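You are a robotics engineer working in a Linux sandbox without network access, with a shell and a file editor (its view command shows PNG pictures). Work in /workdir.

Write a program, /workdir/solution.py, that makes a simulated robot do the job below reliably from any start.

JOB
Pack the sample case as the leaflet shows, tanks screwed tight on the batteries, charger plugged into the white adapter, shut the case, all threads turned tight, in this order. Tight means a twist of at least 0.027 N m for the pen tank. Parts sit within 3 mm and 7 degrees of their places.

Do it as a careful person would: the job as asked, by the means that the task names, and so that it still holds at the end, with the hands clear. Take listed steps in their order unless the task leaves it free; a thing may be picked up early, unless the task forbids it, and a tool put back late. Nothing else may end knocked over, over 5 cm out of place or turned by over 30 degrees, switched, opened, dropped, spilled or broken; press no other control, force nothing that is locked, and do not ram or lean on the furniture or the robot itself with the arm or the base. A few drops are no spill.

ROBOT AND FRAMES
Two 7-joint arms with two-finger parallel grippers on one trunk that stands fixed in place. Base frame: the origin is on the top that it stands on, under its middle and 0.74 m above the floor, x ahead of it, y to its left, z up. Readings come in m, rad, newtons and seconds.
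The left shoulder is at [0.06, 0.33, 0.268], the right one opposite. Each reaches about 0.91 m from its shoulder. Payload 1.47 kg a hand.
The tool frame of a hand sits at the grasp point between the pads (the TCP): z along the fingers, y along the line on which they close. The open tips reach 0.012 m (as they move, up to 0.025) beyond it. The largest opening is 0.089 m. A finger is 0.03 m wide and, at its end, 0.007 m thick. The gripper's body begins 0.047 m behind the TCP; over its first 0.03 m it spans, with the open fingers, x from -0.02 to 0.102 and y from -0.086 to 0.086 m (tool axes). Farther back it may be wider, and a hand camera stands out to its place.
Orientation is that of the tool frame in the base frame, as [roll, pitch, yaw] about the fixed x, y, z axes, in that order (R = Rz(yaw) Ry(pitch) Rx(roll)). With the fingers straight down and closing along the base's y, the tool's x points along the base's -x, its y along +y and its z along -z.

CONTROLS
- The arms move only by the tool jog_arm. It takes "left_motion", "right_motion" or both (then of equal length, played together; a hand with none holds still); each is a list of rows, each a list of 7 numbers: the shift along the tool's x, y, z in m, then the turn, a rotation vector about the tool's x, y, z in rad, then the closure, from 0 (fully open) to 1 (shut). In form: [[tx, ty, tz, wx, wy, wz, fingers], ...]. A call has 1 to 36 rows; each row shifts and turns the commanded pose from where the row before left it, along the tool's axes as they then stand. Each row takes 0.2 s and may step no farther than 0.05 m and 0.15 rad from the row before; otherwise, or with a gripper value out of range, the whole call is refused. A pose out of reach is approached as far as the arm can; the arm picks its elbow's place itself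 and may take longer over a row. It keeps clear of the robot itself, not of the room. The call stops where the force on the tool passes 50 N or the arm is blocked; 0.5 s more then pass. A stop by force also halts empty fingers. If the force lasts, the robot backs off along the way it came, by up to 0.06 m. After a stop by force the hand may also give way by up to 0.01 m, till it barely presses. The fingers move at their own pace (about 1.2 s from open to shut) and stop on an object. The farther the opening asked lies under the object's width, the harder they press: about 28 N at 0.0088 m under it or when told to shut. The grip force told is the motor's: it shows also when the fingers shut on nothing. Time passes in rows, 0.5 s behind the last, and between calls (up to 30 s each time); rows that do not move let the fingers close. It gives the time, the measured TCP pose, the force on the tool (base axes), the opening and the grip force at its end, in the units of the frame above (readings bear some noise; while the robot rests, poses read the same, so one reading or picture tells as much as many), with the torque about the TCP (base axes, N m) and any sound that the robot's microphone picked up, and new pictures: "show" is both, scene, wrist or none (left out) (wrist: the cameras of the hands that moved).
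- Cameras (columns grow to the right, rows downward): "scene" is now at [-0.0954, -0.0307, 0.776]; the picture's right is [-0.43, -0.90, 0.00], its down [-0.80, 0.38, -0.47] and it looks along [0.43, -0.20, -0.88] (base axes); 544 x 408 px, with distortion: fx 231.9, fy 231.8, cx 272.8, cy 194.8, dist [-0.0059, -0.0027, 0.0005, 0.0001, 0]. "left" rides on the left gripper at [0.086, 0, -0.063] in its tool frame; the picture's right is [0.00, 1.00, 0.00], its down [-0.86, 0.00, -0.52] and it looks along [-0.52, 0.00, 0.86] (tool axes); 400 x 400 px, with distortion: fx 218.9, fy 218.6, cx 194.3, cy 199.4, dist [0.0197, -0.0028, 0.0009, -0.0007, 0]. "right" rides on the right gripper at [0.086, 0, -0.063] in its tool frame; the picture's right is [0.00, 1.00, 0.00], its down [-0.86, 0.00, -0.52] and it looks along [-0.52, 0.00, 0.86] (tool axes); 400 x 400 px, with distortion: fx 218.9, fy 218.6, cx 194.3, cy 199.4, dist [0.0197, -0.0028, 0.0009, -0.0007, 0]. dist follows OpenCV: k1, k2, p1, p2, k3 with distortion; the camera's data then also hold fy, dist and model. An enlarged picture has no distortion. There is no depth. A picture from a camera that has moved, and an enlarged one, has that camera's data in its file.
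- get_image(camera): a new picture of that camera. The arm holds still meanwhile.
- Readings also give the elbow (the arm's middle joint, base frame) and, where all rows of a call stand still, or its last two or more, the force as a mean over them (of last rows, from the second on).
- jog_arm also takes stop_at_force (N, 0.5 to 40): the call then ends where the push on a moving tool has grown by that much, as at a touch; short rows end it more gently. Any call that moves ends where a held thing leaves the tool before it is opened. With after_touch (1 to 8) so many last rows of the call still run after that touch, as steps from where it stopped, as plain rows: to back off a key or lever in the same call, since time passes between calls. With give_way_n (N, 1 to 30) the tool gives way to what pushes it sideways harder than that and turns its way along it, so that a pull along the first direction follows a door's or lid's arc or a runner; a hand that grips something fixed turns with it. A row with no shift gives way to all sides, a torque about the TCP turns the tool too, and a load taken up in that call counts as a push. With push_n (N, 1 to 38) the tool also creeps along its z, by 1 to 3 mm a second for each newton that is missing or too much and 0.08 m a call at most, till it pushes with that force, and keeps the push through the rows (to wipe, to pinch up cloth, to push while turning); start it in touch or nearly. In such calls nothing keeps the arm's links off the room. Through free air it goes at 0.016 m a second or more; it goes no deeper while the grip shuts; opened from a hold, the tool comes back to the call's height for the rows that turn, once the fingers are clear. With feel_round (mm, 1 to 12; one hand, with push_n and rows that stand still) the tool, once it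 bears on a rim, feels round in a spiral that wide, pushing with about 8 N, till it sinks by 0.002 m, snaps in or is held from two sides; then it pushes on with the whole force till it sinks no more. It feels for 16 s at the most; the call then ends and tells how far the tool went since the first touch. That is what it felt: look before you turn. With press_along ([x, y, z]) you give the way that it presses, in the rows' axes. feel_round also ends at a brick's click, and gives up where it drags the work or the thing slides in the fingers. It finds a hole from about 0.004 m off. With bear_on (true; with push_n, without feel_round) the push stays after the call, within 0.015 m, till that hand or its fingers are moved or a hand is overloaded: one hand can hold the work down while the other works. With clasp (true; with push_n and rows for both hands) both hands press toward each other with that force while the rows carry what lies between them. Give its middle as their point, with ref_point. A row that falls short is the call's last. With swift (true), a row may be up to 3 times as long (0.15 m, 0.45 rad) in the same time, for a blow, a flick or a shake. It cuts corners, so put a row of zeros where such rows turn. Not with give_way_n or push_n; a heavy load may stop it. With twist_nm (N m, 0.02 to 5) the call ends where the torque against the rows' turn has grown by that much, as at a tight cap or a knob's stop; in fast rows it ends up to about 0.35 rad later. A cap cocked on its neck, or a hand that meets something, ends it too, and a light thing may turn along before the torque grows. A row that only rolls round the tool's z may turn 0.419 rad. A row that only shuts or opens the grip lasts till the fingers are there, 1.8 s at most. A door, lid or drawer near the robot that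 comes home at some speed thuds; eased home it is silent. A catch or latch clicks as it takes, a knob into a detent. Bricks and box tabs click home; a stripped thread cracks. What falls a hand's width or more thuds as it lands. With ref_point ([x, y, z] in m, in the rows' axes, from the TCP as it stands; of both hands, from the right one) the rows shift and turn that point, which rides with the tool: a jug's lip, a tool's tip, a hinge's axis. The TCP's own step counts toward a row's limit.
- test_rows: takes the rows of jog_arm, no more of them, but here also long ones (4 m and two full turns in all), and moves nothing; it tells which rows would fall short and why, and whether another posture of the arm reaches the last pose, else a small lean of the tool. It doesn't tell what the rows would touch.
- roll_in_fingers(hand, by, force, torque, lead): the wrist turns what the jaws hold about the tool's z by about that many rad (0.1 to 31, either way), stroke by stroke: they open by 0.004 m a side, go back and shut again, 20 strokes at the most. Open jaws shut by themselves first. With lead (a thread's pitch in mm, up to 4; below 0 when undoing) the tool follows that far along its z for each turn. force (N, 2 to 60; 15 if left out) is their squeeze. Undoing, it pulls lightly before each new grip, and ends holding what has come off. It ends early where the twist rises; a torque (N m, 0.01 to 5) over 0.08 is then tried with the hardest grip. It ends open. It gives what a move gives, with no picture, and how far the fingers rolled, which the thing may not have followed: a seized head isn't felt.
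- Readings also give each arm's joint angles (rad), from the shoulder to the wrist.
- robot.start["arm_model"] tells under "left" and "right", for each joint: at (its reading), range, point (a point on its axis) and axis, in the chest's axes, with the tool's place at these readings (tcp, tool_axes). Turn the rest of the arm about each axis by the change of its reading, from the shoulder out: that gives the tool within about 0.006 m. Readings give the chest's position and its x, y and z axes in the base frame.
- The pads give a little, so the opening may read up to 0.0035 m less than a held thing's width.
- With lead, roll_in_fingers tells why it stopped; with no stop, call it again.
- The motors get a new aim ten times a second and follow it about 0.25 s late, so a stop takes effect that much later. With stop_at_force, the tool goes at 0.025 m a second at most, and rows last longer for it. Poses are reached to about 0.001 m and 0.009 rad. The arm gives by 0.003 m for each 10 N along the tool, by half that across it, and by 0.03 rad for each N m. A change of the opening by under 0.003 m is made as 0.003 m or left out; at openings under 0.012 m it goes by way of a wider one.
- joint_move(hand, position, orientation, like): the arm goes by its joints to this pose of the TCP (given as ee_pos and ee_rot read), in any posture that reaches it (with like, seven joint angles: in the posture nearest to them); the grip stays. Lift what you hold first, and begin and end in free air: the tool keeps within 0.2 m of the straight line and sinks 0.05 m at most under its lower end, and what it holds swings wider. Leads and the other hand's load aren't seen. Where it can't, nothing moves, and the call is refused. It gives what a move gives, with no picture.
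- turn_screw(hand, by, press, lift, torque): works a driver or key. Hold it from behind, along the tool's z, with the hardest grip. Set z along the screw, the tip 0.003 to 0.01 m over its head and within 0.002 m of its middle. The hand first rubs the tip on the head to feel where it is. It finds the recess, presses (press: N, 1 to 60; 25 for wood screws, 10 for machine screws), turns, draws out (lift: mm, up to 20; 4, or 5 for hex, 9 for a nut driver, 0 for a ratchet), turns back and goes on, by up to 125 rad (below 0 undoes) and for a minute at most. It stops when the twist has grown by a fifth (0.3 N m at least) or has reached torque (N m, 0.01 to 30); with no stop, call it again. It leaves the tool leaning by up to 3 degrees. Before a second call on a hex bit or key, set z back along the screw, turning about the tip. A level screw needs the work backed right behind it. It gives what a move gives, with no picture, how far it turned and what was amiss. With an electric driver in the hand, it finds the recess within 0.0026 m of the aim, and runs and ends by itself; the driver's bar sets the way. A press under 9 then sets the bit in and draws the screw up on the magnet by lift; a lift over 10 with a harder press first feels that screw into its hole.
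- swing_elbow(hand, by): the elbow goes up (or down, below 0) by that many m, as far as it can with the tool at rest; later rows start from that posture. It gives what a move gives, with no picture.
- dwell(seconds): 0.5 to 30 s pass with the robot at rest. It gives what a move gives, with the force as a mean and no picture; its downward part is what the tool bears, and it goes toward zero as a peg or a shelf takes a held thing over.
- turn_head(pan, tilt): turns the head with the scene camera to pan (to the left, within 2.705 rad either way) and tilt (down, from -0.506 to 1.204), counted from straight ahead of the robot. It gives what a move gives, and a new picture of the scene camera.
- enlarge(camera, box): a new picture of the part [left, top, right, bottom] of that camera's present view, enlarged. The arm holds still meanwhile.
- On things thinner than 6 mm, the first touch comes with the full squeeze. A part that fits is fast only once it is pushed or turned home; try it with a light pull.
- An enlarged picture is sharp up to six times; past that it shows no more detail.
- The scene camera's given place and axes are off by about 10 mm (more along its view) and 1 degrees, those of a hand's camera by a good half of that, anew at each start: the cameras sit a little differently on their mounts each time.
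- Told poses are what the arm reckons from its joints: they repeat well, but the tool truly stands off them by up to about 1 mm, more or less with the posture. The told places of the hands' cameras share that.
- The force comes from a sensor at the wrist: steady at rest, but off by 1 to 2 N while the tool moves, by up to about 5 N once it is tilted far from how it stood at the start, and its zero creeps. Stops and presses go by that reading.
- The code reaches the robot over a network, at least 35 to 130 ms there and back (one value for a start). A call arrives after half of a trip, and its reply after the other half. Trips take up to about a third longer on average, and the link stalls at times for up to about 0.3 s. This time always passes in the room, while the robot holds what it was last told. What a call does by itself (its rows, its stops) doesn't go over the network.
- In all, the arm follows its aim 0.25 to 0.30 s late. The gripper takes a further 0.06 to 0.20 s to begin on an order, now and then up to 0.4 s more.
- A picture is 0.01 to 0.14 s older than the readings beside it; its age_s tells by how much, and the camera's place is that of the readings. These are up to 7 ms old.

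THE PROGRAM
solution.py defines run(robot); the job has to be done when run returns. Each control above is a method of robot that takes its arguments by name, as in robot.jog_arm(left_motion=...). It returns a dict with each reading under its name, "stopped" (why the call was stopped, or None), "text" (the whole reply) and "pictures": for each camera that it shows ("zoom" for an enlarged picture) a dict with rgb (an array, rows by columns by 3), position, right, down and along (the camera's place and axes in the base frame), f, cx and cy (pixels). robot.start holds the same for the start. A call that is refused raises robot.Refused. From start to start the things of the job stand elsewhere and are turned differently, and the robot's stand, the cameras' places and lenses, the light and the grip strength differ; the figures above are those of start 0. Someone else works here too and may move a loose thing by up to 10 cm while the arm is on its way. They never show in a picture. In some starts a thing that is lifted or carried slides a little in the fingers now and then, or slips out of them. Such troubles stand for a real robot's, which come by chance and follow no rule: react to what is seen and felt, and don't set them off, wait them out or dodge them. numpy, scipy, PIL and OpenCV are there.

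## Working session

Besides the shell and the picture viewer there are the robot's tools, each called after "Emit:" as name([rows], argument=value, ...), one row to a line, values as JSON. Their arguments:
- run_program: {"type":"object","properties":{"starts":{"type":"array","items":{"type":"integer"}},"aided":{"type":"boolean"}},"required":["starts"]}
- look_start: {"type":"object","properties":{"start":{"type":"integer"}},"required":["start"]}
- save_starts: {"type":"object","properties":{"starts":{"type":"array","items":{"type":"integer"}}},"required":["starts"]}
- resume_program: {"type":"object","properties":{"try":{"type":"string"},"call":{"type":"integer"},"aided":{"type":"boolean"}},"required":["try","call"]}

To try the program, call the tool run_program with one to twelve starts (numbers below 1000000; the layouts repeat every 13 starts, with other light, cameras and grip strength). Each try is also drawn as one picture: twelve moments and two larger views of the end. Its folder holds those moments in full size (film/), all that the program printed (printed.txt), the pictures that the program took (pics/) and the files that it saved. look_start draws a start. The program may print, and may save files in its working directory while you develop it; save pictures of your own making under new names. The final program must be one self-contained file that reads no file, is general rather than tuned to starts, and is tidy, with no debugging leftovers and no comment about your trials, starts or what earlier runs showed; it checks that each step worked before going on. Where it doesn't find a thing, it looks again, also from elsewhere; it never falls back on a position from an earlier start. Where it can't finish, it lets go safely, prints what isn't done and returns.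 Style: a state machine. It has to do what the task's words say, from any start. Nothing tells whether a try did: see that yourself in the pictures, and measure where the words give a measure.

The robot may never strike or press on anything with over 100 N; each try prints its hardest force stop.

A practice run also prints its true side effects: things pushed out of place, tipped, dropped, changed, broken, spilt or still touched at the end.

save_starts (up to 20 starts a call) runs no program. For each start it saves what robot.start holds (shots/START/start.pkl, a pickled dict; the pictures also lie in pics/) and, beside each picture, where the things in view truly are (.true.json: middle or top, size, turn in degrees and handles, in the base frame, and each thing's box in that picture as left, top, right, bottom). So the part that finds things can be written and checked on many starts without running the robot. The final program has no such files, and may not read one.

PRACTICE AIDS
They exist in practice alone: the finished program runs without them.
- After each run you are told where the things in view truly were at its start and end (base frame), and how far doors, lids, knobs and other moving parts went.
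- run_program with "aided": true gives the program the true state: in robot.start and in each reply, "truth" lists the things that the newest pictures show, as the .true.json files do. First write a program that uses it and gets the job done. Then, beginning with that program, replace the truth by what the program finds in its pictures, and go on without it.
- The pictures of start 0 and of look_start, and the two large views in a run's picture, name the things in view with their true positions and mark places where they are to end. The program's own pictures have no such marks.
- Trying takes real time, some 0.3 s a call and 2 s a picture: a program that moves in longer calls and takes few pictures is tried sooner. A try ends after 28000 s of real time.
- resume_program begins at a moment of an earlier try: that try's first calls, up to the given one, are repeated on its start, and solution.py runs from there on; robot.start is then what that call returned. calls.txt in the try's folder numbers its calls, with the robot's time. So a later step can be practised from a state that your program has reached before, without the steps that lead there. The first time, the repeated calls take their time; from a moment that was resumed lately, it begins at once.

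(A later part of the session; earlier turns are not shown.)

```bash
cd /workdir; wc -l src/*.py; cat src/a_geom.py src/d_vision.py src/e_models.py
```

```text
   127 src/a_geom.py
   217 src/b_arm.py
   161 src/c_shapes.py
   285 src/d_vision.py
    77 src/e_models.py
   151 src/f_parts.py
   232 src/g_hand.py
   172 src/h_cell.py
   259 src/h_finder.py
   173 src/i_handling.py
   282 src/j_pens.py
   249 src/m_machine.py
  2385 total
"""Pack the sample case as its leaflet shows and shut it.

The hand cameras are calibrated on their own fingers, every part is found by its colours and measured by
fitting its outline, and the arms move on routes that are checked against the lid, the room and each other.
Poses are 4 x 4 matrices in the base frame; lengths are in metres unless a table says millimetres.
"""
import itertools
from dataclasses import dataclass, field
from enum import Enum, auto

import cv2
import numpy as np
from scipy.sparse.csgraph import dijkstra
from scipy.spatial import cKDTree
from scipy.spatial.transform import Rotation

MM = 0.001
DEG = np.pi / 180
UP = np.array([0.0, 0.0, 1.0])


class Trouble(Exception):
    """A step did not work; the state machine takes stock and tries it again."""


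class NoWay(Trouble):
    """No free posture or route was found."""


class Refusal(Trouble):
    """The robot refused a call, and nothing moved."""


# ---------------------------------------------------------------- geometry

def shift(x=0.0, y=0.0, z=0.0):
    pose = np.eye(4)
    pose[:3, 3] = x, y, z
    return pose


def turn(x=0.0, y=0.0, z=0.0):
    pose = np.eye(4)
    pose[:3, :3] = cv2.Rodrigues(np.array([x, y, z], float))[0]
    return pose


def inv(pose):
    return np.linalg.inv(pose)


def apply(pose, points):
    """Points (..., n, 3) carried by a pose or by a stack of poses."""
    points = np.asarray(points, float)
    if points.ndim == 1:
        return pose[..., :3, :3] @ points + pose[..., :3, 3]
    return points @ np.swapaxes(pose[..., :3, :3], -1, -2) + pose[..., None, :3, 3]


def unit(vectors):
    return vectors / np.maximum(np.linalg.norm(vectors, axis=-1, keepdims=True), 1e-12)


def rotvec(pose):
    return Rotation.from_matrix(pose[..., :3, :3]).as_rotvec()


def nudge(pose, change):
    """The pose shifted by change[:3] and turned about its origin by change[3:], both in the outer frame."""
    moved = turn(*change[3:]) @ pose
    moved[:3, 3] = pose[:3, 3] + change[:3]
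    return moved


def offset(start, end):
    """The change that nudges start onto end."""
    return np.r_[end[:3, 3] - start[:3, 3], rotvec(end @ inv(start))]


def close_by(pose, other, distance, angle):
    change = offset(pose, other)
    return np.linalg.norm(change[:3]) < distance and np.linalg.norm(change[3:]) < angle


def raised(pose, height):
    return shift(z=height) @ pose


def heading(vector):
    return np.arctan2(vector[1], vector[0])


def angle_between(a, b):
    return np.arccos(np.clip(unit(a) @ unit(b), -1, 1))


def frame(origin, x_axis, z_hint):
    """The pose with this origin and x axis whose z axis lies nearest to z_hint."""
    x_axis = unit(np.asarray(x_axis, float))
    y_axis = unit(np.cross(z_hint, x_axis))
    pose = shift(*origin)
    pose[:3, :3] = np.c_[x_axis, y_axis, np.cross(x_axis, y_axis)]
    return pose


def aligned(pose, like):
    """The pose of a round part, rolled about its axis to agree with another."""
    return frame(pose[:3, 3], pose[:3, 0], like[:3, 2])


def pointing_down(yaw, lean=0.0):
    """Fingers down with the camera's side at this heading; the hand's top leans toward that side."""
    return turn(z=yaw) @ turn(x=np.pi) @ turn(y=-lean)


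def box_distance(pose, half, points):
    """Signed distance of points from a box."""
    beyond = np.abs((points - pose[:3, 3]) @ pose[:3, :3]) - half
    return np.linalg.norm(np.maximum(beyond, 0), axis=-1) + np.minimum(beyond.max(-1), 0)


def ball_distance(balls, points):
    """Signed distance of points from the nearest of some balls (x, y, z, radius)."""
    squares = (points ** 2).sum(-1)[..., None] - 2 * points @ balls[:, :3].T + (balls[:, :3] ** 2).sum(-1)
    return (np.sqrt(np.abs(squares)) - balls[:, 3]).min(-1, initial=np.inf)


# ---------------------------------------------------------------- vision

# Colours against the boards' grey, as logarithms: brightness, red over green, green over blue.
PALETTE = {"red": (-0.5, 0.88, -0.09), "yellow": (0, 0.12, 0.72), "green": (-0.4, -0.79, 0.3),
           "brown": (-0.6, 0.29, 0.22), "purple": (-0.45, 0.27, -0.54), "blue": (0.1, -0.28, -0.13),
           "orange": (-0.2, 0.37, 0.62), "navy": (-0.3, -0.085, -0.17)}
# Colours told by their contrast with what lies beside them: the step in brightness, and their tint.
SHADES = {"white": (0.25, 0, 0), "cream": (0.25, 0.05, 0.16), "black": (-0.2, 0, 0)}


class Picture:
    """An undistorted picture with its camera's pose (x right, y down, z along the view)."""

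    def __init__(self, shot, pose, grey=0.0):
        self.pose, self.eye, self.maps = pose, pose[:3, 3], {}
        self.focal, self.centre = shot["f"], np.array([shot["cx"], shot["cy"]])
        self.size = np.array(shot["rgb"].shape[1::-1])
        self.tones = np.log(cv2.GaussianBlur(shot["rgb"].astype(np.float32), (0, 0), 0.8) + 12) - np.float32(grey)

    def pixels(self, points):
        local = (points - self.eye) @ self.pose[:3, :3]
        return self.centre + self.focal * local[..., :2] / np.maximum(local[..., 2:], 0.01)

    def shows(self, pixels, border=2):
        return ((pixels > border) & (pixels < self.size - 1 - border)).all(-1)

    def conceals(self, points, hidden):
        """Which points lie outside the picture or, by hidden(eye, points), behind something."""
        return ~self.shows(self.pixels(points), 3) | hidden(self.eye, points)

    def sample(self, image, pixels):
        pixels = pixels.astype(np.float32)
        return cv2.remap(image, pixels[..., 0], pixels[..., 1], cv2.INTER_LINEAR, borderMode=cv2.BORDER_REPLICATE)

    def grey(self):
        """The tone of the boards and the foam: of all that is not dark in the work area, the less yellow part."""
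        pixels = self.pixels(work_grid(4 * MM, 0.0))
        tones = self.sample(self.tones, pixels[None, self.shows(pixels, 40)])[0]
        tones = tones[tones.mean(1) > np.percentile(tones.mean(1), 80) - 0.8]
        yellow = tones[:, 0] - tones[:, 2]
        return np.median(tones[yellow < np.percentile(yellow, 10) + 0.12], 0)

    def likeness(self, colour):
        """A map of how well each pixel agrees with a colour; a step of 1 is a clear border."""
        if colour not in self.maps:
            light, tint = self.tones.mean(2), -np.diff(self.tones) @ np.complex64([1, 1j])
            if colour in SHADES:
                step, *wanted = SHADES[colour]
                self.maps[colour] = light / step - np.abs(tint - complex(*wanted)) / 0.2
            else:
                brightness, *wanted = PALETTE[colour]
                ratio = tint / complex(*wanted)
                self.maps[colour] = (np.clip((np.abs(ratio) - 0.4) / 0.25, 0, 1)
                                     * np.exp(-(np.angle(ratio) / 0.25) ** 2 - ((light - brightness) / 0.9) ** 2))
        return self.maps[colour]

    def edges(self, points, across, brighter, reach):
        """For each outline point the strongest edge near it: its pixel, its normal and a weight.

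        brighter is +1 or -1 where the picture is known to get brighter or darker across the outline, else 0.
        """
        pixels = self.pixels(points)
        tangent = unit(self.pixels(points + 0.1 * MM * np.cross(unit(points - self.eye), across)) - pixels)
        normal = np.c_[tangent[:, 1], -tangent[:, 0]]
        normal *= np.sign(((self.pixels(points + 0.1 * MM * across) - pixels) * normal).sum(1, keepdims=True))
        steps = np.arange(-reach - 2, reach + 2.01, 0.5)
        lines = pixels[:, None] + steps[:, None] * normal[:, None]
        profile = np.mean([self.sample(self.tones, lines + side * tangent[:, None]) for side in (-1.5, 0, 1.5)], 0)
        profile = np.exp(profile) / np.exp(profile.mean(1, keepdims=True))
        slope, steps = profile[:, 2:] - profile[:, :-2], steps[1:-1]
        strength = np.linalg.norm(slope, axis=2) * (slope.sum(2) * brighter[:, None] >= 0)
        before, here, after = strength[:, :-2], strength[:, 1:-1], strength[:, 2:]
        merit = np.sqrt(here) * (here >= before) * (here > after) * np.exp(-(steps[1:-1] / reach) ** 2)
        best = np.arange(len(points)), merit.argmax(1)
        a, b, c = before[best], here[best], after[best]
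        found = steps[1:-1][best[1]] + 0.25 * (a - c) / np.minimum(a - 2 * b + c, -1e-9)
        weight = np.clip(b / 0.08 - 0.25, 0, 1) * (merit[best] > 0) * self.shows(pixels, 3)
        return pixels + np.clip(found, -reach - 1, reach + 1)[:, None] * normal, normal, weight


def fit(views, pose, spread, reach, axes=np.eye(3), prior=None, pivot=(0, 0, 0)):
    """Lay a model's outline on the edges of pictures; gives the pose and the share of the outline that was found.

    views holds (picture, outline) pairs, where outline(picture, pose) gives the points, their directions across
    and the brighter side in the model's frame. spread tells how far the pose may lie from the prior (three
    shifts along the axes, three turns about the model's pivot), and reach how far off edges are sought at first.
    """
    prior = pose if prior is None else prior
    scale = np.kron(np.eye(2), axes.T) / np.array(spread)[:, None]
    stiffness, share, to_pivot = scale.T @ scale, 0.0, shift(*pivot)
    for stage, shrink in enumerate((1, 0.7, 0.45, 0.3, 0.2, 0.12)):
        if stage % 2 == 0:
            outlines = [outline(picture, pose) for picture, outline in views]
        matches = []
        for (picture, _), (points, across, brighter) in zip(views, outlines):
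            if len(points) < 8:
                return prior, 0.0
            density = picture.focal / np.linalg.norm(apply(pose, points.mean(0)) - picture.eye)
            near = max(2.0, shrink * reach * density)
            found = picture.edges(apply(pose, points), across @ pose[:3, :3].T, brighter, near)
            matches.append((picture, points, *found, near, max(0.3, 0.06 * MM * density)))
        for _ in range(3):
            normal_matrix, agreeing = stiffness.copy(), []
            gradient = stiffness @ offset(prior @ to_pivot, pose @ to_pivot)
            for picture, points, pixels, normal, weight, near, noise in matches:
                placed = apply(pose, points)
                local = (placed - picture.eye) @ picture.pose[:3, :3]
                misfit = ((picture.pixels(placed) - pixels) * normal).sum(1)
                effect = np.c_[normal, -(normal * local[:, :2]).sum(1) / local[:, 2]] @ picture.pose[:3, :3].T
                effect *= picture.focal / local[:, 2:]
                effect = np.c_[effect, np.cross(placed - apply(pose, pivot), effect)]
                trust = weight / (1 + (misfit / max(2 * noise, near / 3)) ** 2) ** 2 * 40 / len(points) / noise ** 2
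                normal_matrix += effect.T @ (effect * trust[:, None])
                gradient += effect.T @ (trust * misfit)
                agreeing.append((weight > 0) & (np.abs(misfit) < 3 * noise))
            pose = nudge(pose @ to_pivot, -np.linalg.solve(normal_matrix, gradient)) @ inv(to_pivot)
            share = np.concatenate(agreeing).mean()
    return pose, share


def shape_outline(shape, hidden, light=("white", "cream")):
    """The outline function of a part; hidden(eye, points) tells which points other things hide."""
    def outline(picture, pose):
        points, across, colours = shape.outline(apply(inv(pose), picture.eye))
        shade = 1.0 * np.isin(colours, light) - np.isin(colours, ("black", "navy", "dark"))
        keep = ~picture.conceals(apply(pose, points), hidden)
        return points[keep], across[keep], np.sign(shade[1] - shade[0])[keep]
    return outline


def in_batches(score, poses):
    return np.concatenate([np.zeros(0)] + [score(poses[k:k + 4000]) for k in range(0, len(poses), 4000)])


def spread_out(places, stances):
    """Each of the stances at each of the places."""
    poses = np.repeat(np.array(stances)[None], len(places), 0)
    poses[..., :3, 3] += places[:, None]
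    return poses.reshape(-1, 4, 4)


def search(score, poses, moves, keep=8):
    """The best poses by a score: the given ones are ranked, then the best are improved by ever smaller moves."""
    mixes = np.array(list(itertools.product((0, -1, 1), repeat=len(moves)))) @ np.array(moves)
    poses = poses[np.argsort(-in_batches(score, poses))[:keep]]
    for size in (1, 0.5, 0.5, 0.25):
        tries = np.repeat(poses[:, None], len(mixes), 1)
        tries[..., :3, :3] = Rotation.from_rotvec(size * mixes[:, 3:]).as_matrix() @ tries[..., :3, :3]
        tries[..., :3, 3] += size * mixes[:, :3]
        values = score(tries.reshape(-1, 4, 4)).reshape(len(poses), -1)
        poses, values = tries[np.arange(len(poses)), values.argmax(1)], values.max(1)
    order = np.argsort(-values)
    return poses[order], values[order]


def lattice(pose, moves, counts):
    """The pose nudged by all whole multiples of the moves, up to counts either way."""
    mixes = np.array(list(itertools.product(*[range(-count, count + 1) for count in counts]))) @ np.array(moves)
    poses = np.tile(pose, (len(mixes), 1, 1))
    poses[:, :3, :3] = Rotation.from_rotvec(mixes[:, 3:]).as_matrix() @ pose[:3, :3]
    poses[:, :3, 3] += mixes[:, :3]
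    return poses


def contrast_score(picture, points, across, brighter, width):
    """A score of poses: how far the picture gets brighter, darker or just different across an outline, as it should."""
    def score(poses):
        inner, outer = (picture.sample(picture.tones, picture.pixels(apply(poses, points + side * width * across)))
                        for side in (-1, 1))
        step = np.where(brighter == 0, np.abs(outer - inner).max(2), (outer - inner).mean(2) * brighter)
        return np.clip(step, -0.3, 0.3).mean(1) / 0.3
    return score


def colour_score(picture, shape, eye, width, hidden=lambda points: np.zeros(len(points), bool)):
    """A score of poses: how far the shape's colours, as seen from an eye in its frame, begin and end where they should.

    The navy rings are too thin for that; they only have to show near their places, and only from the side.
    """
    points, across, borders = shape.outline(eye, 1.5 * width)
    pairs = np.array([points - width * across, points + width * across])
    colours = shape.colours[shape.cast(eye, pairs.reshape(-1, 3))[1]].reshape(2, -1)
    usable = (colours[0] != colours[1]) & ~hidden(pairs[0]) & ~hidden(pairs[1])
    terms = []
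    for colour in (*PALETTE, *SHADES):
        inside, outside = np.concatenate([pairs[:, usable & (colours[0] == colour)],
                                          pairs[::-1, usable & (colours[1] == colour)]], 1)
        if colour == "navy":
            inside, outside = points[(borders == colour).any(0) & ~hidden(points) & (abs(unit(eye)[0]) < 0.95)], None
        if len(inside):
            spread = int(0.7 * width * picture.focal / np.linalg.norm(eye)) if outside is None else 0
            terms.append((cv2.dilate(picture.likeness(colour), np.ones((2 * spread + 1,) * 2)), inside, outside))
    weights = np.sqrt([len(inside) for _, inside, _ in terms])

    def score(poses):
        total = np.zeros(len(poses))
        for (likeness, *sides), weight in zip(terms, weights):
            inside, outside = (0 if side is None else picture.sample(likeness, picture.pixels(apply(poses, side)))
                               for side in sides)
            total += weight / weights.sum() * np.clip(inside - outside, -1, 1).mean(1)
        return total
    return score


def work_grid(spacing, height):
    """Points all over the part of the table where things may lie."""
    (x0, y0), (x1, y1) = TABLE_AREA
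    return np.stack(np.meshgrid(np.arange(x0, x1, spacing), np.arange(y0, y1, spacing), height), -1).reshape(-1, 3)


def search_near(score, pose, steps, counts, pivot, axes=np.eye(3)):
    """The best poses and their scores, up to counts steps away: shifts along the axes, then turns about the pivot."""
    to_pivot, searched = shift(*pivot), np.nonzero(counts)[0]
    moves = (np.kron(np.eye(2), axes.T) * np.array(steps)[:, None])[searched]
    poses, values = search(lambda poses: score(poses @ inv(to_pivot)),
                           lattice(pose @ to_pivot, moves, np.array(counts)[searched]), moves, 3)
    return poses @ inv(to_pivot), values


GOOD_MERIT, FAIR_MERIT, SLIGHT_MERIT = 0.55, 0.33, 0.12
# How far a resting part is sought (in steps of 2 mm and 5 degrees), and how far it may then be fitted.
ON_ITS_LEVEL = (6, 6, 0, 0, 0, 7), (5 * MM, 5 * MM, 0.5 * MM, 0.01, 0.01, 0.1)
ANYHOW = (2, 2, 2, 3, 3, 2), (5 * MM, 5 * MM, 5 * MM, 0.1, 0.1, 0.1)


def agreement(shape, near, views, width):
    """The colour score of poses near a given one, over (picture, hidden) pairs."""
    scores = [colour_score(picture, shape, apply(inv(near), picture.eye), width,
                           lambda points: picture.conceals(apply(near, points), hidden)) for picture, hidden in views]
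    return lambda poses: np.mean([score(poses) for score in scores], 0)


def locate(shape, start, views, counts, spread):
    """The pose near a given one that suits the views best, and its merit: how far colours and outline agree there.

    One picture tells depth badly, so with only one the part keeps its height. Two never agree to a hair, so each is
    judged at a pose fitted to it alone.
    """
    pose, steps = start, [2 * MM] * 3 + [5 * DEG] * 3
    for counts in (counts, np.minimum(counts, (1, 1, 1, 1, 1, 2))):
        pose = search_near(agreement(shape, pose, views, 1.3 * MM), pose, steps, counts, shape.middle)[0][0]
    outlines = [(picture, shape_outline(shape, hidden)) for picture, hidden in views]
    pose, share = fit(outlines, pose, spread, 2 * MM, pivot=shape.middle)
    fits = [(pose, share)]
    if len(views) == 1:
        middle = apply(pose, shape.middle)
        sight = middle - views[0][0].eye
        pose = shift(*sight / sight[2] * (apply(start, shape.middle) - middle)[2]) @ pose
    else:
        fits = [fit([outline], pose, [0.3 * MM] * 3 + [0.01] * 3, 1.5 * MM, pivot=shape.middle) for outline in outlines]
    return pose, np.mean([agreement(shape, near, [view], MM)(near[None])[0] * np.sqrt(share)
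                          for view, (near, share) in zip(views, fits)])


def combine(sightings):
    """The nudge that sets a part on its mate, from (eye, part's pose, mate's pose) for each camera.

    A camera is trusted across its line of sight far more than along it.
    """
    weights, sums = np.zeros((6, 6)), np.zeros(6)
    for eye, part, mate in sightings:
        sideways = unit(np.cross(mate[:3, 0], part[:3, 3] - eye))
        weight = np.eye(6)
        weight[:3, :3] += 30 * np.outer(sideways, sideways)
        weight[3:, 3:] += 30 * np.outer(np.cross(mate[:3, 0], sideways), np.cross(mate[:3, 0], sideways))
        weights, sums = weights + weight, sums + weight @ offset(part, mate)
    return np.linalg.solve(weights, sums)


def stitch(shots):
    """One shot from overlapping enlarged shots of a view, from the top left one to the bottom right one."""
    first, last = shots[0], shots[-1]
    size = [int(len(last["rgb"]) + first[key] - last[key]) - 2 for key in ("cx", "cy")]
    canvas = np.zeros((size[1], size[0], 3), np.float32)
    for shot in shots:
        scale = first["f"] / shot["f"]
        onto = np.array([[scale, 0, first["cx"] - scale * shot["cx"]], [0, scale, first["cy"] - scale * shot["cy"]]])
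        tile = cv2.warpAffine(shot["rgb"].astype(np.float32), onto, size, borderValue=(np.nan,) * 3)
        covered = np.isfinite(tile[..., 0])
        shared = covered & (canvas.min(2) > 40)
        exposure = np.median(canvas[shared] / (tile[shared] + 0.1)) if shared.any() else 1.0
        canvas[covered] = exposure * tile[covered]
    return {**first, "rgb": canvas}


# ---------------------------------------------------------------- the fingers and the case as the cameras see them

# Straight edges of a finger (mm): from and to (x, y beyond the pad's face, z beyond the tip), and the way out.
FINGER_EDGES = [((16.05, 6.98, -14), (16.05, 6.98, -5), (1, 1, 0)), ((15.17, 2.8, -1.8), (15.17, 6.2, -1.8), (1, 0, 1)),
                ((-11, 0.06, -1.57), (10, 0.06, -1.57), (0, -1, 1)),
                ((-14.56, 0.06, -30), (-14.56, 0.06, -6), (-1, -1, 0)),
                ((7.99, 13.96, -27), (7.99, 13.96, -14), (1, 1, 0))]

FOAM_TOP = 0.026
HINGE_X = -0.0895
BOTTLE_ROWS = (13.55, -24.45, -62.5, -100.5)
PEN_ROWS = (63.55, 31.55)
COIL_ROWS = (107.55, 81.55, 55.55)
BOTTLE_TAG_X, PEN_TAG_Y = -78.7, -118.2
# Openings in the foam (mm; x toward the case's front, y to its left): x0, x1, y0, y1, or x, y and radius.
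POCKETS = ([(x - 7.72, x + 7.72, -113.4, 32.4) for x in PEN_ROWS]
           + [(12.5, 80.5, -66.5, -38.5), (14.35, 40.75, 88.75, 110.35), (17.05, 38.05, 50.7, 88.75),
              (3.55, 51.55, 60.55, 82.55), (-33.75, 0.3, 46.85, 68.3), (-75.25, -33.75, 41.9, 73.3),
              (-39.5, -17.5, -119.6, 34.55)]
           + [(-50.9, -7.7, y - 10.25, y + 10.25) for y in BOTTLE_ROWS]
           + [(-71.25, -50.9, y - 8, y + 8) for y in BOTTLE_ROWS])
ROUND_POCKETS = [(63.5, y, 6.67) for y in COIL_ROWS] + [(-50.5, 100.6, 16.7)]


def finger_outline(opening):
    pieces = []
    for (start, end, out), sign in itertools.product(FINGER_EDGES, (1, -1)):
        ends = np.array([start, end]) * MM + (0, opening / 2, finger_tip(opening))
        points, tangents = along(ends * (1, sign, 1), MM)
        pieces.append((points, tangents, np.tile(np.multiply(out, (1, sign, 1)), (len(points), 1))))
    points, tangents, out = (np.concatenate(column) for column in zip(*pieces))

    def outline(picture, pose):
        across = unit(np.cross(tangents, points - apply(inv(pose), picture.eye)))
        keep = picture.shows(picture.pixels(apply(pose, points)))
        return points[keep], across[keep], np.sign((across * out).sum(1))[keep]
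    return outline


def in_pockets(points, grown=0.0):
    """In how many of the foam's openings each point of the case lies."""
    x, y = points[..., 0] / MM, points[..., 1] / MM
    return (sum((x > x0 - grown) & (x < x1 + grown) & (y > y0 - grown) & (y < y1 + grown) for x0, x1, y0, y1 in POCKETS)
            + sum(np.hypot(x - cx, y - cy) < radius + grown for cx, cy, radius in ROUND_POCKETS))


def rectangle(x0, x1, y0, y1):
    return along(np.array([(x0, y0, 0), (x1, y0, 0), (x1, y1, 0), (x0, y1, 0)]) * MM, 2.5 * MM, True)


def foam_edges():
    """Points on the foam's edges, the way from each onto the foam, and 1 where that is the brighter side."""
    rims = [rectangle(*pocket) for pocket in POCKETS]
    rims += [along(np.c_[x + radius * np.cos(SIDES), y + radius * np.sin(SIDES), 0 * SIDES] * MM, 2 * MM, True)
             for x, y, radius in ROUND_POCKETS]
    points, tangents = (np.concatenate(column) for column in zip(*rims))
    out = np.cross(tangents, UP)
    keep = np.all([(in_pockets(points + MM * (out + side * tangents)) == 0)
                   & (in_pockets(points + MM * (side * tangents - out)) > 0) for side in (-1.2, 1.2)], 0)
    front_and_sides = np.array([(-85.4, -122.4, 0), (84.5, -122.4, 0), (84.5, 121.6, 0), (-85.4, 121.6, 0)])
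    border, way = along(front_and_sides * MM, 4 * MM)
    edges = [(points[keep], tangents[keep], 1), (border, -way, 1)]
    edges += [(*rectangle(BOTTLE_TAG_X - 5, BOTTLE_TAG_X + 5, y - 11.05, y + 11.05), 0) for y in BOTTLE_ROWS]
    return (np.vstack([points for points, _, _ in edges]), np.cross(np.vstack([way for _, way, _ in edges]), UP),
            np.concatenate([np.full(len(points), brighter) for points, _, brighter in edges]))


FOAM_POINTS, FOAM_ACROSS, FOAM_BRIGHTER = foam_edges()


def case_outline(hidden):
    def outline(picture, pose):
        keep = ~picture.conceals(apply(pose, FOAM_POINTS), hidden)
        return FOAM_POINTS[keep], FOAM_ACROSS[keep], FOAM_BRIGHTER[keep]
    return outline
```

```bash
cd /workdir; cat src/g_hand.py src/h_cell.py
```

```text
# ---------------------------------------------------------------- one hand

class Hand:
    """An arm with its gripper and camera.

    aim is the commanded pose, entry the pose in free air from which the present work began, part what the hand
    holds, and hold that part's pose in the tool frame. If the part is to be put down, set_down lists the poses that
    are preferred for that.
    """

    def __init__(self, cell, side):
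        self.cell, self.side = cell, side
        self.arm = Arm(cell.readings, side)
        view = cell.readings["pictures"][side]
        self.mount = inv(self.tool) @ frame(view["position"], view["right"], view["along"])
        self.focal, self.centre, self.width = view["f"], np.array([view["cx"], view["cy"]]), len(view["rgb"])
        self.aim, self.closure, self.grey = self.tool, 0.0, None
        self.entry = self.part = self.hold = self.held_width = self.set_down = None

    def read(self, name):
        return np.array(self.cell.readings[f"{self.side}_{name}"], float)

    @property
    def tool(self):
        pose = shift(*self.read("ee_pos"))
        pose[:3, :3] = Rotation.from_euler("xyz", self.read("ee_rot")).as_matrix()
        return pose

    @property
    def opening(self):
        return float(self.read("grip_width"))

    @property
    def held(self):
        return self.tool @ self.hold

    @property
    def other(self):
        return self.cell.hands["left" if self.side == "right" else "right"]

    @property
    def load(self):
        """Balls round the held part, in the tool frame."""
        return self.part.shape.balls(self.hold) if self.part else NO_LOAD

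    def balls(self, joints):
        return np.c_[self.arm.balls(joints, np.vstack([BODY_BALLS * MM, finger_balls(self.opening), self.load]))]

    def planner(self, opening=None, load=None, other_parked=False, walls=None):
        cell, other = self.cell, self.other
        things = np.vstack([other.balls(other.parking if other_parked else other.read("joint angles")), cell.clutter()])
        return Planner(self.arm, self.read("joint angles"), opening or self.opening,
                       self.load if load is None else load, walls or ROOM + cell.lid_boxes(), cell.floors(), things)

    def act(self, control, **arguments):
        """A control that moves this arm; tells whether it ended at a touch or twist that it was told to stop at."""
        reply = self.cell.call(control, **arguments)
        short = [text for name, text in reply.items() if "out of reach" in name]
        if reply["stopped"] or short or control == "roll_in_fingers":
            self.aim = self.tool
        if short:
            raise Trouble(f"the {self.side} hand is out of reach: {short[0]}")
        if self.part and (self.opening < 0.4 * self.held_width or "left the tool" in (reply["stopped"] or "")):
            part, pose, self.part = self.part, self.held, None
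            part.pose, part.known = pose, False
            raise Trouble(f"the {part.name} slipped out of the {self.side} hand")
        if reply["stopped"] and "asked" not in reply["stopped"]:
            raise Trouble(f"the {self.side} hand was stopped: {reply['stopped']}")
        return bool(reply["stopped"])

    def jog(self, rows, **options):
        motion = [[*map(float, row), self.closure] for row in rows]
        return self.act("jog_arm", **{f"{self.side}_motion": motion}, **options)

    def follow(self, poses, **options):
        """Move through poses that lie close together; tells whether a touch ended the move."""
        rows = [offset(np.eye(4), inv(before) @ after) for before, after in zip([self.aim] + poses, poses)]
        self.aim = poses[-1]
        return any(self.jog(rows[first:first + 36], **options) for first in range(0, len(rows), 36))

    def move(self, goal, speed=0.1, **options):
        """A straight move; tells whether a touch ended it."""
        change = offset(self.aim, goal)
        count = int(max(np.linalg.norm(change[:3]) / (0.2 * speed), np.linalg.norm(change[3:]) / 0.12)) + 1
        return self.follow([nudge(self.aim, change * step / count) for step in range(1, count + 1)], **options)

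    def creep(self, goal, what):
        """A slow straight move close by other things, on which nothing should be touched."""
        if self.move(goal, 0.025, stop_at_force=6):
            raise Trouble(f"the {self.side} hand met something on its way to {what}")

    def settle(self, goal, point, tolerance=0.3 * MM):
        """A short move, corrected until a point of the tool lies where it should."""
        self.move(goal, 0.03)
        for attempt in range(6):
            error = apply(goal, point) - apply(self.tool, point)
            if np.linalg.norm(error * (1, 1, 0.5)) < tolerance * (1 + 0.15 * attempt):
                break
            self.move(shift(*0.7 * error) @ self.aim)

    def travel(self, goal, joints):
        """Go to a pose in a chosen posture, round everything that is in the way; tells whether there was a way."""
        shunned = []
        while len(shunned) < 4 and (path := self.planner().route(joints, shunned)):
            stops, self.entry = [self.read("joint angles")], None
            for end in path:
                length = np.abs((end - stops[-1]) * (1, 1, 1, 1, 1, 1, 0.5)).max()
                stops += list(np.linspace(stops[-1], end, int(length / 0.7) + 2)[1:])
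            try:
                for stop in stops[1:]:
                    self.swing(goal if stop is stops[-1] else self.arm.tool(stop), stop)
            except Refusal:
                shunned.append((self.read("joint angles") + stop) / 2)
                continue
            self.entry = goal
            return True
        return False

    def swing(self, pose, joints):
        angles = Rotation.from_matrix(pose[:3, :3]).as_euler("xyz")
        self.act("joint_move", hand=self.side, position=pose[:3, 3].tolist(), orientation=angles.tolist(),
                 like=joints.tolist())
        self.aim = pose

    def reach(self, choices, margin=WORK_MARGIN, **setting):
        """Go to the first pose of the first choice whose further poses can then be reached in straight moves."""
        for poses in choices:
            tried = []
            for _, joints in self.planner(**setting).postures(poses, margin):
                if len(tried) < 3 and all(np.abs(joints - earlier).max() > 0.25 for earlier in tried):
                    if self.travel(poses[0], joints):
                        return poses
                    tried.append(joints)
        raise NoWay(f"the {self.side} hand finds no free posture")

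    def back_out(self):
        """Return to where the present work began. Turning back comes first, as that undoes a thread."""
        self.aim = self.tool
        if self.entry is not None and not close_by(self.aim, self.entry, 2 * MM, 2 * DEG):
            for goal in (shift(*(self.aim - self.entry)[:3, 3]) @ self.entry, self.entry):
                if self.move(goal, 0.025, stop_at_force=15):
                    raise Trouble(f"the {self.side} hand is caught")

    @property
    def parking(self):
        return np.array(OUT_OF_THE_WAY if self.side == "left" and self.part is None else PARKING[self.side])

    def park(self, joints=None):
        joints = self.parking if joints is None else np.array(joints)
        if np.abs(joints - self.read("joint angles")).max() > 0.2 and not self.travel(self.arm.tool(joints), joints):
            raise NoWay(f"the {self.side} hand finds no way to its parking place")

    def open_to(self, opening):
        self.closure = float(np.clip(1 - opening / FULL_OPENING, 0, 1))
        self.jog([np.zeros(6)])

    def grasp(self, part, pose, width):
        """Shut the fingers on a part that lies at this pose. The pads centre it and turn it parallel to themselves."""
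        before = self.opening
        self.open_to(0)
        if not -3.5 * MM < self.opening - width < 1.5 * MM:
            self.open_to(before)
            raise Trouble(f"the {self.side} hand did not get hold of the {part.name}")
        hold = inv(self.tool) @ pose @ shift(*part.shape.middle)
        across, chief = hold[1, :3], np.abs(hold[1, :3]).argmax()
        gripped_side = unit(across * ((0, 1, 1) if part.is_round and chief else np.eye(3)[chief]))
        hold = nudge(hold, np.r_[0, -hold[1, 3], 0, np.cross(hold[:3, :3] @ gripped_side, (0, 1, 0))])
        self.part, self.hold = part, hold @ shift(*-part.shape.middle)
        self.held_width, self.set_down, part.on_rack = self.opening, None, False

    def release(self, gap):
        part, pose, self.part = self.part, self.held, None
        self.open_to(self.opening + 2 * gap)
        part.pose, part.known = pose, True

    def viewing(self, point, distance, yaw, slant=0.0):
        """The pose from which the camera looks at a point, slanted from the vertical toward the heading yaw."""
        camera = shift(*point) @ turn(z=yaw) @ turn(y=slant) @ frame(distance * UP, (0, -1, 0), -UP)
        return camera @ inv(self.mount)

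    def look(self, points=None, margin=0.0):
        """An enlarged picture of the points with a margin round them, or the whole view."""
        camera, low, size = self.tool @ self.mount, np.zeros(2), self.width
        if points is not None:
            local = apply(inv(camera), points)
            local[:, 2] = np.maximum(local[:, 2], 0.03)
            pixels = np.clip(self.centre + self.focal * local[:, :2] / local[:, 2:], 0, self.width)
            size = np.ptp(pixels, axis=0).max() + 2 * margin * self.focal / local[:, 2].mean()
            size = int(np.clip(size, self.width / 6 + 1, self.width))
            low = np.clip((pixels.min(0) + pixels.max(0) - size) / 2, 0, self.width - size)
        return self.develop(self.enlarge(*map(int, low), size))

    def overview(self):
        """Nearly the whole view, sharper than one picture shows it. The first one gives the camera's grey."""
        size = int(0.44 * self.width)
        starts = self.width // 2 + 4 - size, self.width // 2 - 4
        shot = stitch([self.enlarge(left, top, size) for top in starts for left in starts])
        if self.grey is None:
            self.grey = self.develop(shot).grey()
        return self.develop(shot)

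    def enlarge(self, left, top, size):
        return self.cell.call("enlarge", camera=self.side, box=[left, top, left + size, top + size])["pictures"]["zoom"]

    def develop(self, shot):
        return Picture(shot, self.tool @ self.mount, 0.0 if self.grey is None else self.grey)

    def calibrate(self):
        """Find how the camera really sits, from the edges of its own fingers, shut and open."""
        nominal, tool, views = self.mount, np.eye(4), []
        for opening, sides, margin in ((0.014, [(1, -1)], 0.02), (FULL_OPENING, [(1,), (-1,)], 0.008)):
            self.open_to(opening)
            for signs in sides:
                corners = [(x, sign * (self.opening / 2 + y), finger_tip(self.opening) - z)
                           for sign in signs for x in (-0.016, 0.016) for y in (0, 0.012) for z in (0, 0.025)]
                picture = self.look(apply(self.tool, corners), margin)
                picture.pose, picture.eye = nominal, nominal[:3, 3]
                views.append((picture, finger_outline(self.opening)))
            if len(views) == 1:
                moves = np.eye(6)[:3] * 2 * MM
                score = contrast_score(picture, *views[0][1](picture, tool), 1.2 * MM)
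                tool = search(score, lattice(tool, moves, (10, 10, 10)), moves)[0][0]
            tool, share = fit(views, tool, [10 * MM] * 3 + [0.008] * 3, 1.5 * MM, prior=np.eye(4))
            if share < 0.7:
                self.mount = nominal
                raise Trouble(f"the {self.side} camera does not make out its fingers")
            self.mount = inv(tool) @ nominal

    def hides(self, eye, points, margin=0.8 * MM):
        return hidden_by_fingers(self.tool, self.opening, eye, points, margin)


# ---------------------------------------------------------------- the work cell

LID_LENGTH, LID_THICKNESS = 0.178, 0.022
LID = Shape([("black", 0, ring(125, 11, 0), 178, ring(125, 11, 0))])
# Postures in which a hand waits low over the table, and one in which the empty left arm leaves the most room.
PARKING = {"left": (-0.29, -0.31, 0.53, 2.53, 0.2, 0.9, 0.09), "right": (-0.6, 0.25, -0.33, 1.95, 0.1, 0.96, -0.98)}
OUT_OF_THE_WAY = (1.16, 0.1, -1.05, 1.45, 0.1, 1.6, 0.1)


class Cell:
    """The robot, its hands, and what is known of the case and the parts."""

    def __init__(self, robot):
        self.robot, self.readings, self.sounds = robot, dict(robot.start), []
        self.hands = {side: Hand(self, side) for side in ("left", "right")}
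        self.items = make_parts()
        self.case, self.case_known, self.lid_angle, self.racks = None, False, None, {}

    def call(self, control, **arguments):
        try:
            reply = getattr(self.robot, control)(**arguments)
        except self.robot.Refused as refusal:
            raise Refusal(f"{control} was refused: {refusal}") from refusal
        self.readings.update(reply)
        self.sounds += [reply["heard"]] if "heard" in reply else []
        return reply

    @property
    def parts(self):
        """The items to pack, and the parts that are still to be joined to them."""
        return self.items + [item.mate for item in self.items if item.mate]

    def holder(self, part):
        return next((hand for hand in self.hands.values() if hand.part is part), None)

    def whereabouts(self):
        """The pose of each part whose place is known."""
        resting = {part: self.case @ part.seat if part.packed else part.pose for part in self.parts if part.known}
        return resting | {hand.part: hand.held for hand in self.hands.values() if hand.part}

    def lid(self, angle):
        """The lid's frame: from the hinge, x along it and z out through its top."""
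        return self.case @ shift(HINGE_X) @ turn(y=-angle)

    def lid_boxes(self):
        """Boxes round the lid, or round all places where it may stand."""
        if self.case is None:
            return [(shift(0.2, -0.24, 0.1), (0.1, 0.18, 0.112))]
        angles = np.array([72, 81, 90, 99]) * DEG if self.lid_angle is None else [self.lid_angle]
        return [(self.lid(angle) @ shift(0.09, 0, 0.011), (0.093, 0.126, 0.014)) for angle in angles]

    def floors(self):
        return [TABLE] + ([] if self.case is None else [(self.case @ shift(z=-0.01), (0.09, 0.126, 0.01))])

    def clutter(self, but=None):
        """Balls round the racks and the parts that rest, but for one part and the rack that it lies on."""
        racks = [balls for part, balls in self.racks.items() if not (part is but and part.on_rack)]
        return np.vstack([NO_LOAD] + racks + [part.shape.balls(pose) for part, pose in self.whereabouts().items()
                                              if part is not but and not self.holder(part)])

    def screen(self, but=None, margin=0.8 * MM, depth=np.inf):
        """A function of an eye and points: which sight lines meet a finger, or a held or packed part.

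        A part up to the given depth behind a point counts too, as it spoils the contrast there.
        """
        things = [(part.shape, inv(pose)) for part, pose in self.whereabouts().items()
                  if part is not but and (part.packed or self.holder(part))]
        fingers = [(hand.tool, hand.opening) for hand in self.hands.values()]

        def hidden(eye, points):
            reach = np.linalg.norm(points - eye, axis=1) + depth
            behind = [hidden_by_fingers(tool, opening, eye, points, margin) for tool, opening in fingers]
            behind += [shape.cast(apply(to_shape, eye), apply(to_shape, points), margin)[0] < reach
                       for shape, to_shape in things]
            return np.any(behind, 0)
        return hidden

    def measure_case(self, picture):
        outline = case_outline(self.screen(margin=2 * MM))
        level = shift(*self.case[:2, 3], FOAM_TOP) @ turn(z=heading(self.case[:3, 0]))
        moves, case, share = np.eye(6)[[0, 1, 5]] * [[2 * MM], [2 * MM], [DEG]], level, 0.0
        if len(outline(picture, level)[0]) > 40:
            score = contrast_score(picture, *outline(picture, level), 1.5 * MM)
            start = search(score, lattice(level, moves, (5, 5, 3)), moves)[0][0]
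            case, share = fit([(picture, outline)], start, [0.01, 0.01, 0.001, 0.003, 0.003, 0.1], 2 * MM)
        unmoved = self.case_known and np.abs(offset(level, case) / ([2.5 * MM] * 3 + [DEG] * 3)).max() < 1
        self.note("case", share, offset(level, case) * [1e3, 1e3, 1e3, 57, 57, 57])
        self.case_known = share > (0.55 if unmoved else 0.75)
        if not self.case_known:
            raise Trouble("the case is not where it was")
        self.case = case

    def check_case(self, hand):
        self.measure_case(hand.look(apply(self.case, FOAM_POINTS)))

    def measure_resting(self, part, view):
        pose, merit = locate(part.shape, part.pose, [view], *ON_ITS_LEVEL)
        self.note("resting", part.name, merit, offset(part.pose @ shift(*part.shape.middle), part.alike(pose, part.pose) @ shift(*part.shape.middle)) * [1e3, 1e3, 1e3, 57, 57, 57])
        part.known = merit > FAIR_MERIT
        if part.known:
            part.level_known = np.linalg.norm(apply(pose, part.shape.middle) - part.centre) < 6.5 * MM
            part.pose = part.alike(pose, part.pose)
        if not (part.known and part.level_known):
            raise Trouble(f"the {part.name} is not where it was")

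    def view_of(self, hand, part, margin=0.018):
        """A close picture of a resting part, and what hides things in it."""
        return hand.look(part.shape.points(part.pose), margin), self.screen(part)

    def follow_slide(self, picture, holder, outline, axes, spread, counts):
        """The pose of a held part and the share of its outline found; it may have slid by up to counts steps."""
        views, held = [(picture, outline)], holder.held
        pivot = apply(inv(holder.hold), (0, 0, finger_tip(holder.opening) - 0.008))
        pose, share = fit(views, held, spread, 1.5 * MM, axes, pivot=pivot)
        self.note("   still", share, offset(holder.hold @ shift(*pivot), inv(holder.tool) @ pose @ shift(*pivot)) * [1e3, 1e3, 1e3, 57, 57, 57])
        if share < 0.8 and len(outline(picture, held)[0]) >= 8:
            steps = np.array([1.2 * MM] * 3 + [3 * DEG] * 3)
            leeway = np.maximum(spread, steps * counts / 4)
            score = contrast_score(picture, *outline(picture, held), 0.7 * MM)
            for start in (held, *search_near(score, held, steps, counts, pivot, axes)[0][:2]):
                slid, slid_share = fit(views, start, leeway, 1.5 * MM, axes, held, pivot)
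                if slid_share > max(share + 0.12, 0.55):
                    pose, share = slid, slid_share
                    self.note("   slid", slid_share, offset(holder.hold @ shift(*pivot), inv(holder.tool) @ slid @ shift(*pivot)) * [1e3, 1e3, 1e3, 57, 57, 57])
        return pose, share

    def measure_held(self, hand, picture):
        """Find how a part lies in the camera's own hand, across the line of sight. Its cross edges show a slide."""
        shape, between_pads = hand.part.shape, hand.tool[:3, 1]
        outline = shape_outline(shape, self.screen(hand.part, depth=0), ("cream",))

        def crosswise(picture, pose):
            points, across, brighter = outline(picture, pose)
            keep = np.abs(across @ hand.hold[1, :3]) < 0.75
            return points[keep], across[keep], brighter[keep]

        middle = hand.held @ shift(*shape.middle)
        sight = unit(middle[:3, 3] - picture.eye)
        axes = frame((0, 0, 0), np.cross(between_pads, sight), sight)[:3, :3]
        pose, share = self.follow_slide(picture, hand, crosswise, axes, [MM, 0.1 * MM, MM, 0.001, 0.01, 0.001],
                                        (7, 0, 0, 0, 0, 0))
        pose, whole = fit([(picture, outline)], pose, [0.01 * MM, 0.3 * MM, 0.01 * MM, 0.005, 0.0002, 0.005], MM, axes,
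                          pivot=shape.middle)
        slide, swing = offset(middle, pose @ shift(*shape.middle)).reshape(2, 3)
        self.note("held", hand.part.name, share, whole, np.r_[slide @ axes / MM, swing @ axes / DEG])
        if max(share, whole) > 0.45:
            seen = np.r_[slide - (slide @ sight) * sight, (swing @ sight) * sight]
            hand.hold = inv(hand.tool) @ nudge(middle, seen) @ shift(*-shape.middle)

    def sight(self, picture, holder):
        """The pose of a part in the other hand.

        The two arms do not reckon places quite alike, so only a plain slide between the pads is taken into the hold.
        """
        outline, between_pads = shape_outline(holder.part.shape, self.screen(holder.part), ()), holder.tool[:3, 1]
        pose, share = self.follow_slide(picture, holder, outline, holder.tool[:3, :3], [MM] * 3 + [0.01, 0.02, 0.01],
                                        (7, 0, 7, 0, 4, 0))
        self.note("sight", holder.part.name, share, offset(holder.held, pose) * [1e3, 1e3, 1e3, 57, 57, 57])
        if share < 0.45:
            raise Trouble(f"the {holder.part.name} is not made out from the other hand")
        pose = holder.part.alike(pose, holder.held)
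        sideways, change = unit(np.cross(between_pads, pose[:3, 3] - picture.eye)), offset(holder.held, pose)
        slide, swing = change[:3] @ sideways, change[3:] @ between_pads
        if abs(slide) > 2 * MM or abs(swing) > 2 * DEG:
            holder.hold = inv(holder.tool) @ nudge(holder.held, np.r_[slide * sideways, swing * between_pads])
            self.note("   adopted", slide / MM, swing / DEG)
        return pose

    def check_hold(self, hand):
        self.measure_held(hand, hand.look(hand.part.shape.points(hand.held), 0.012))
```

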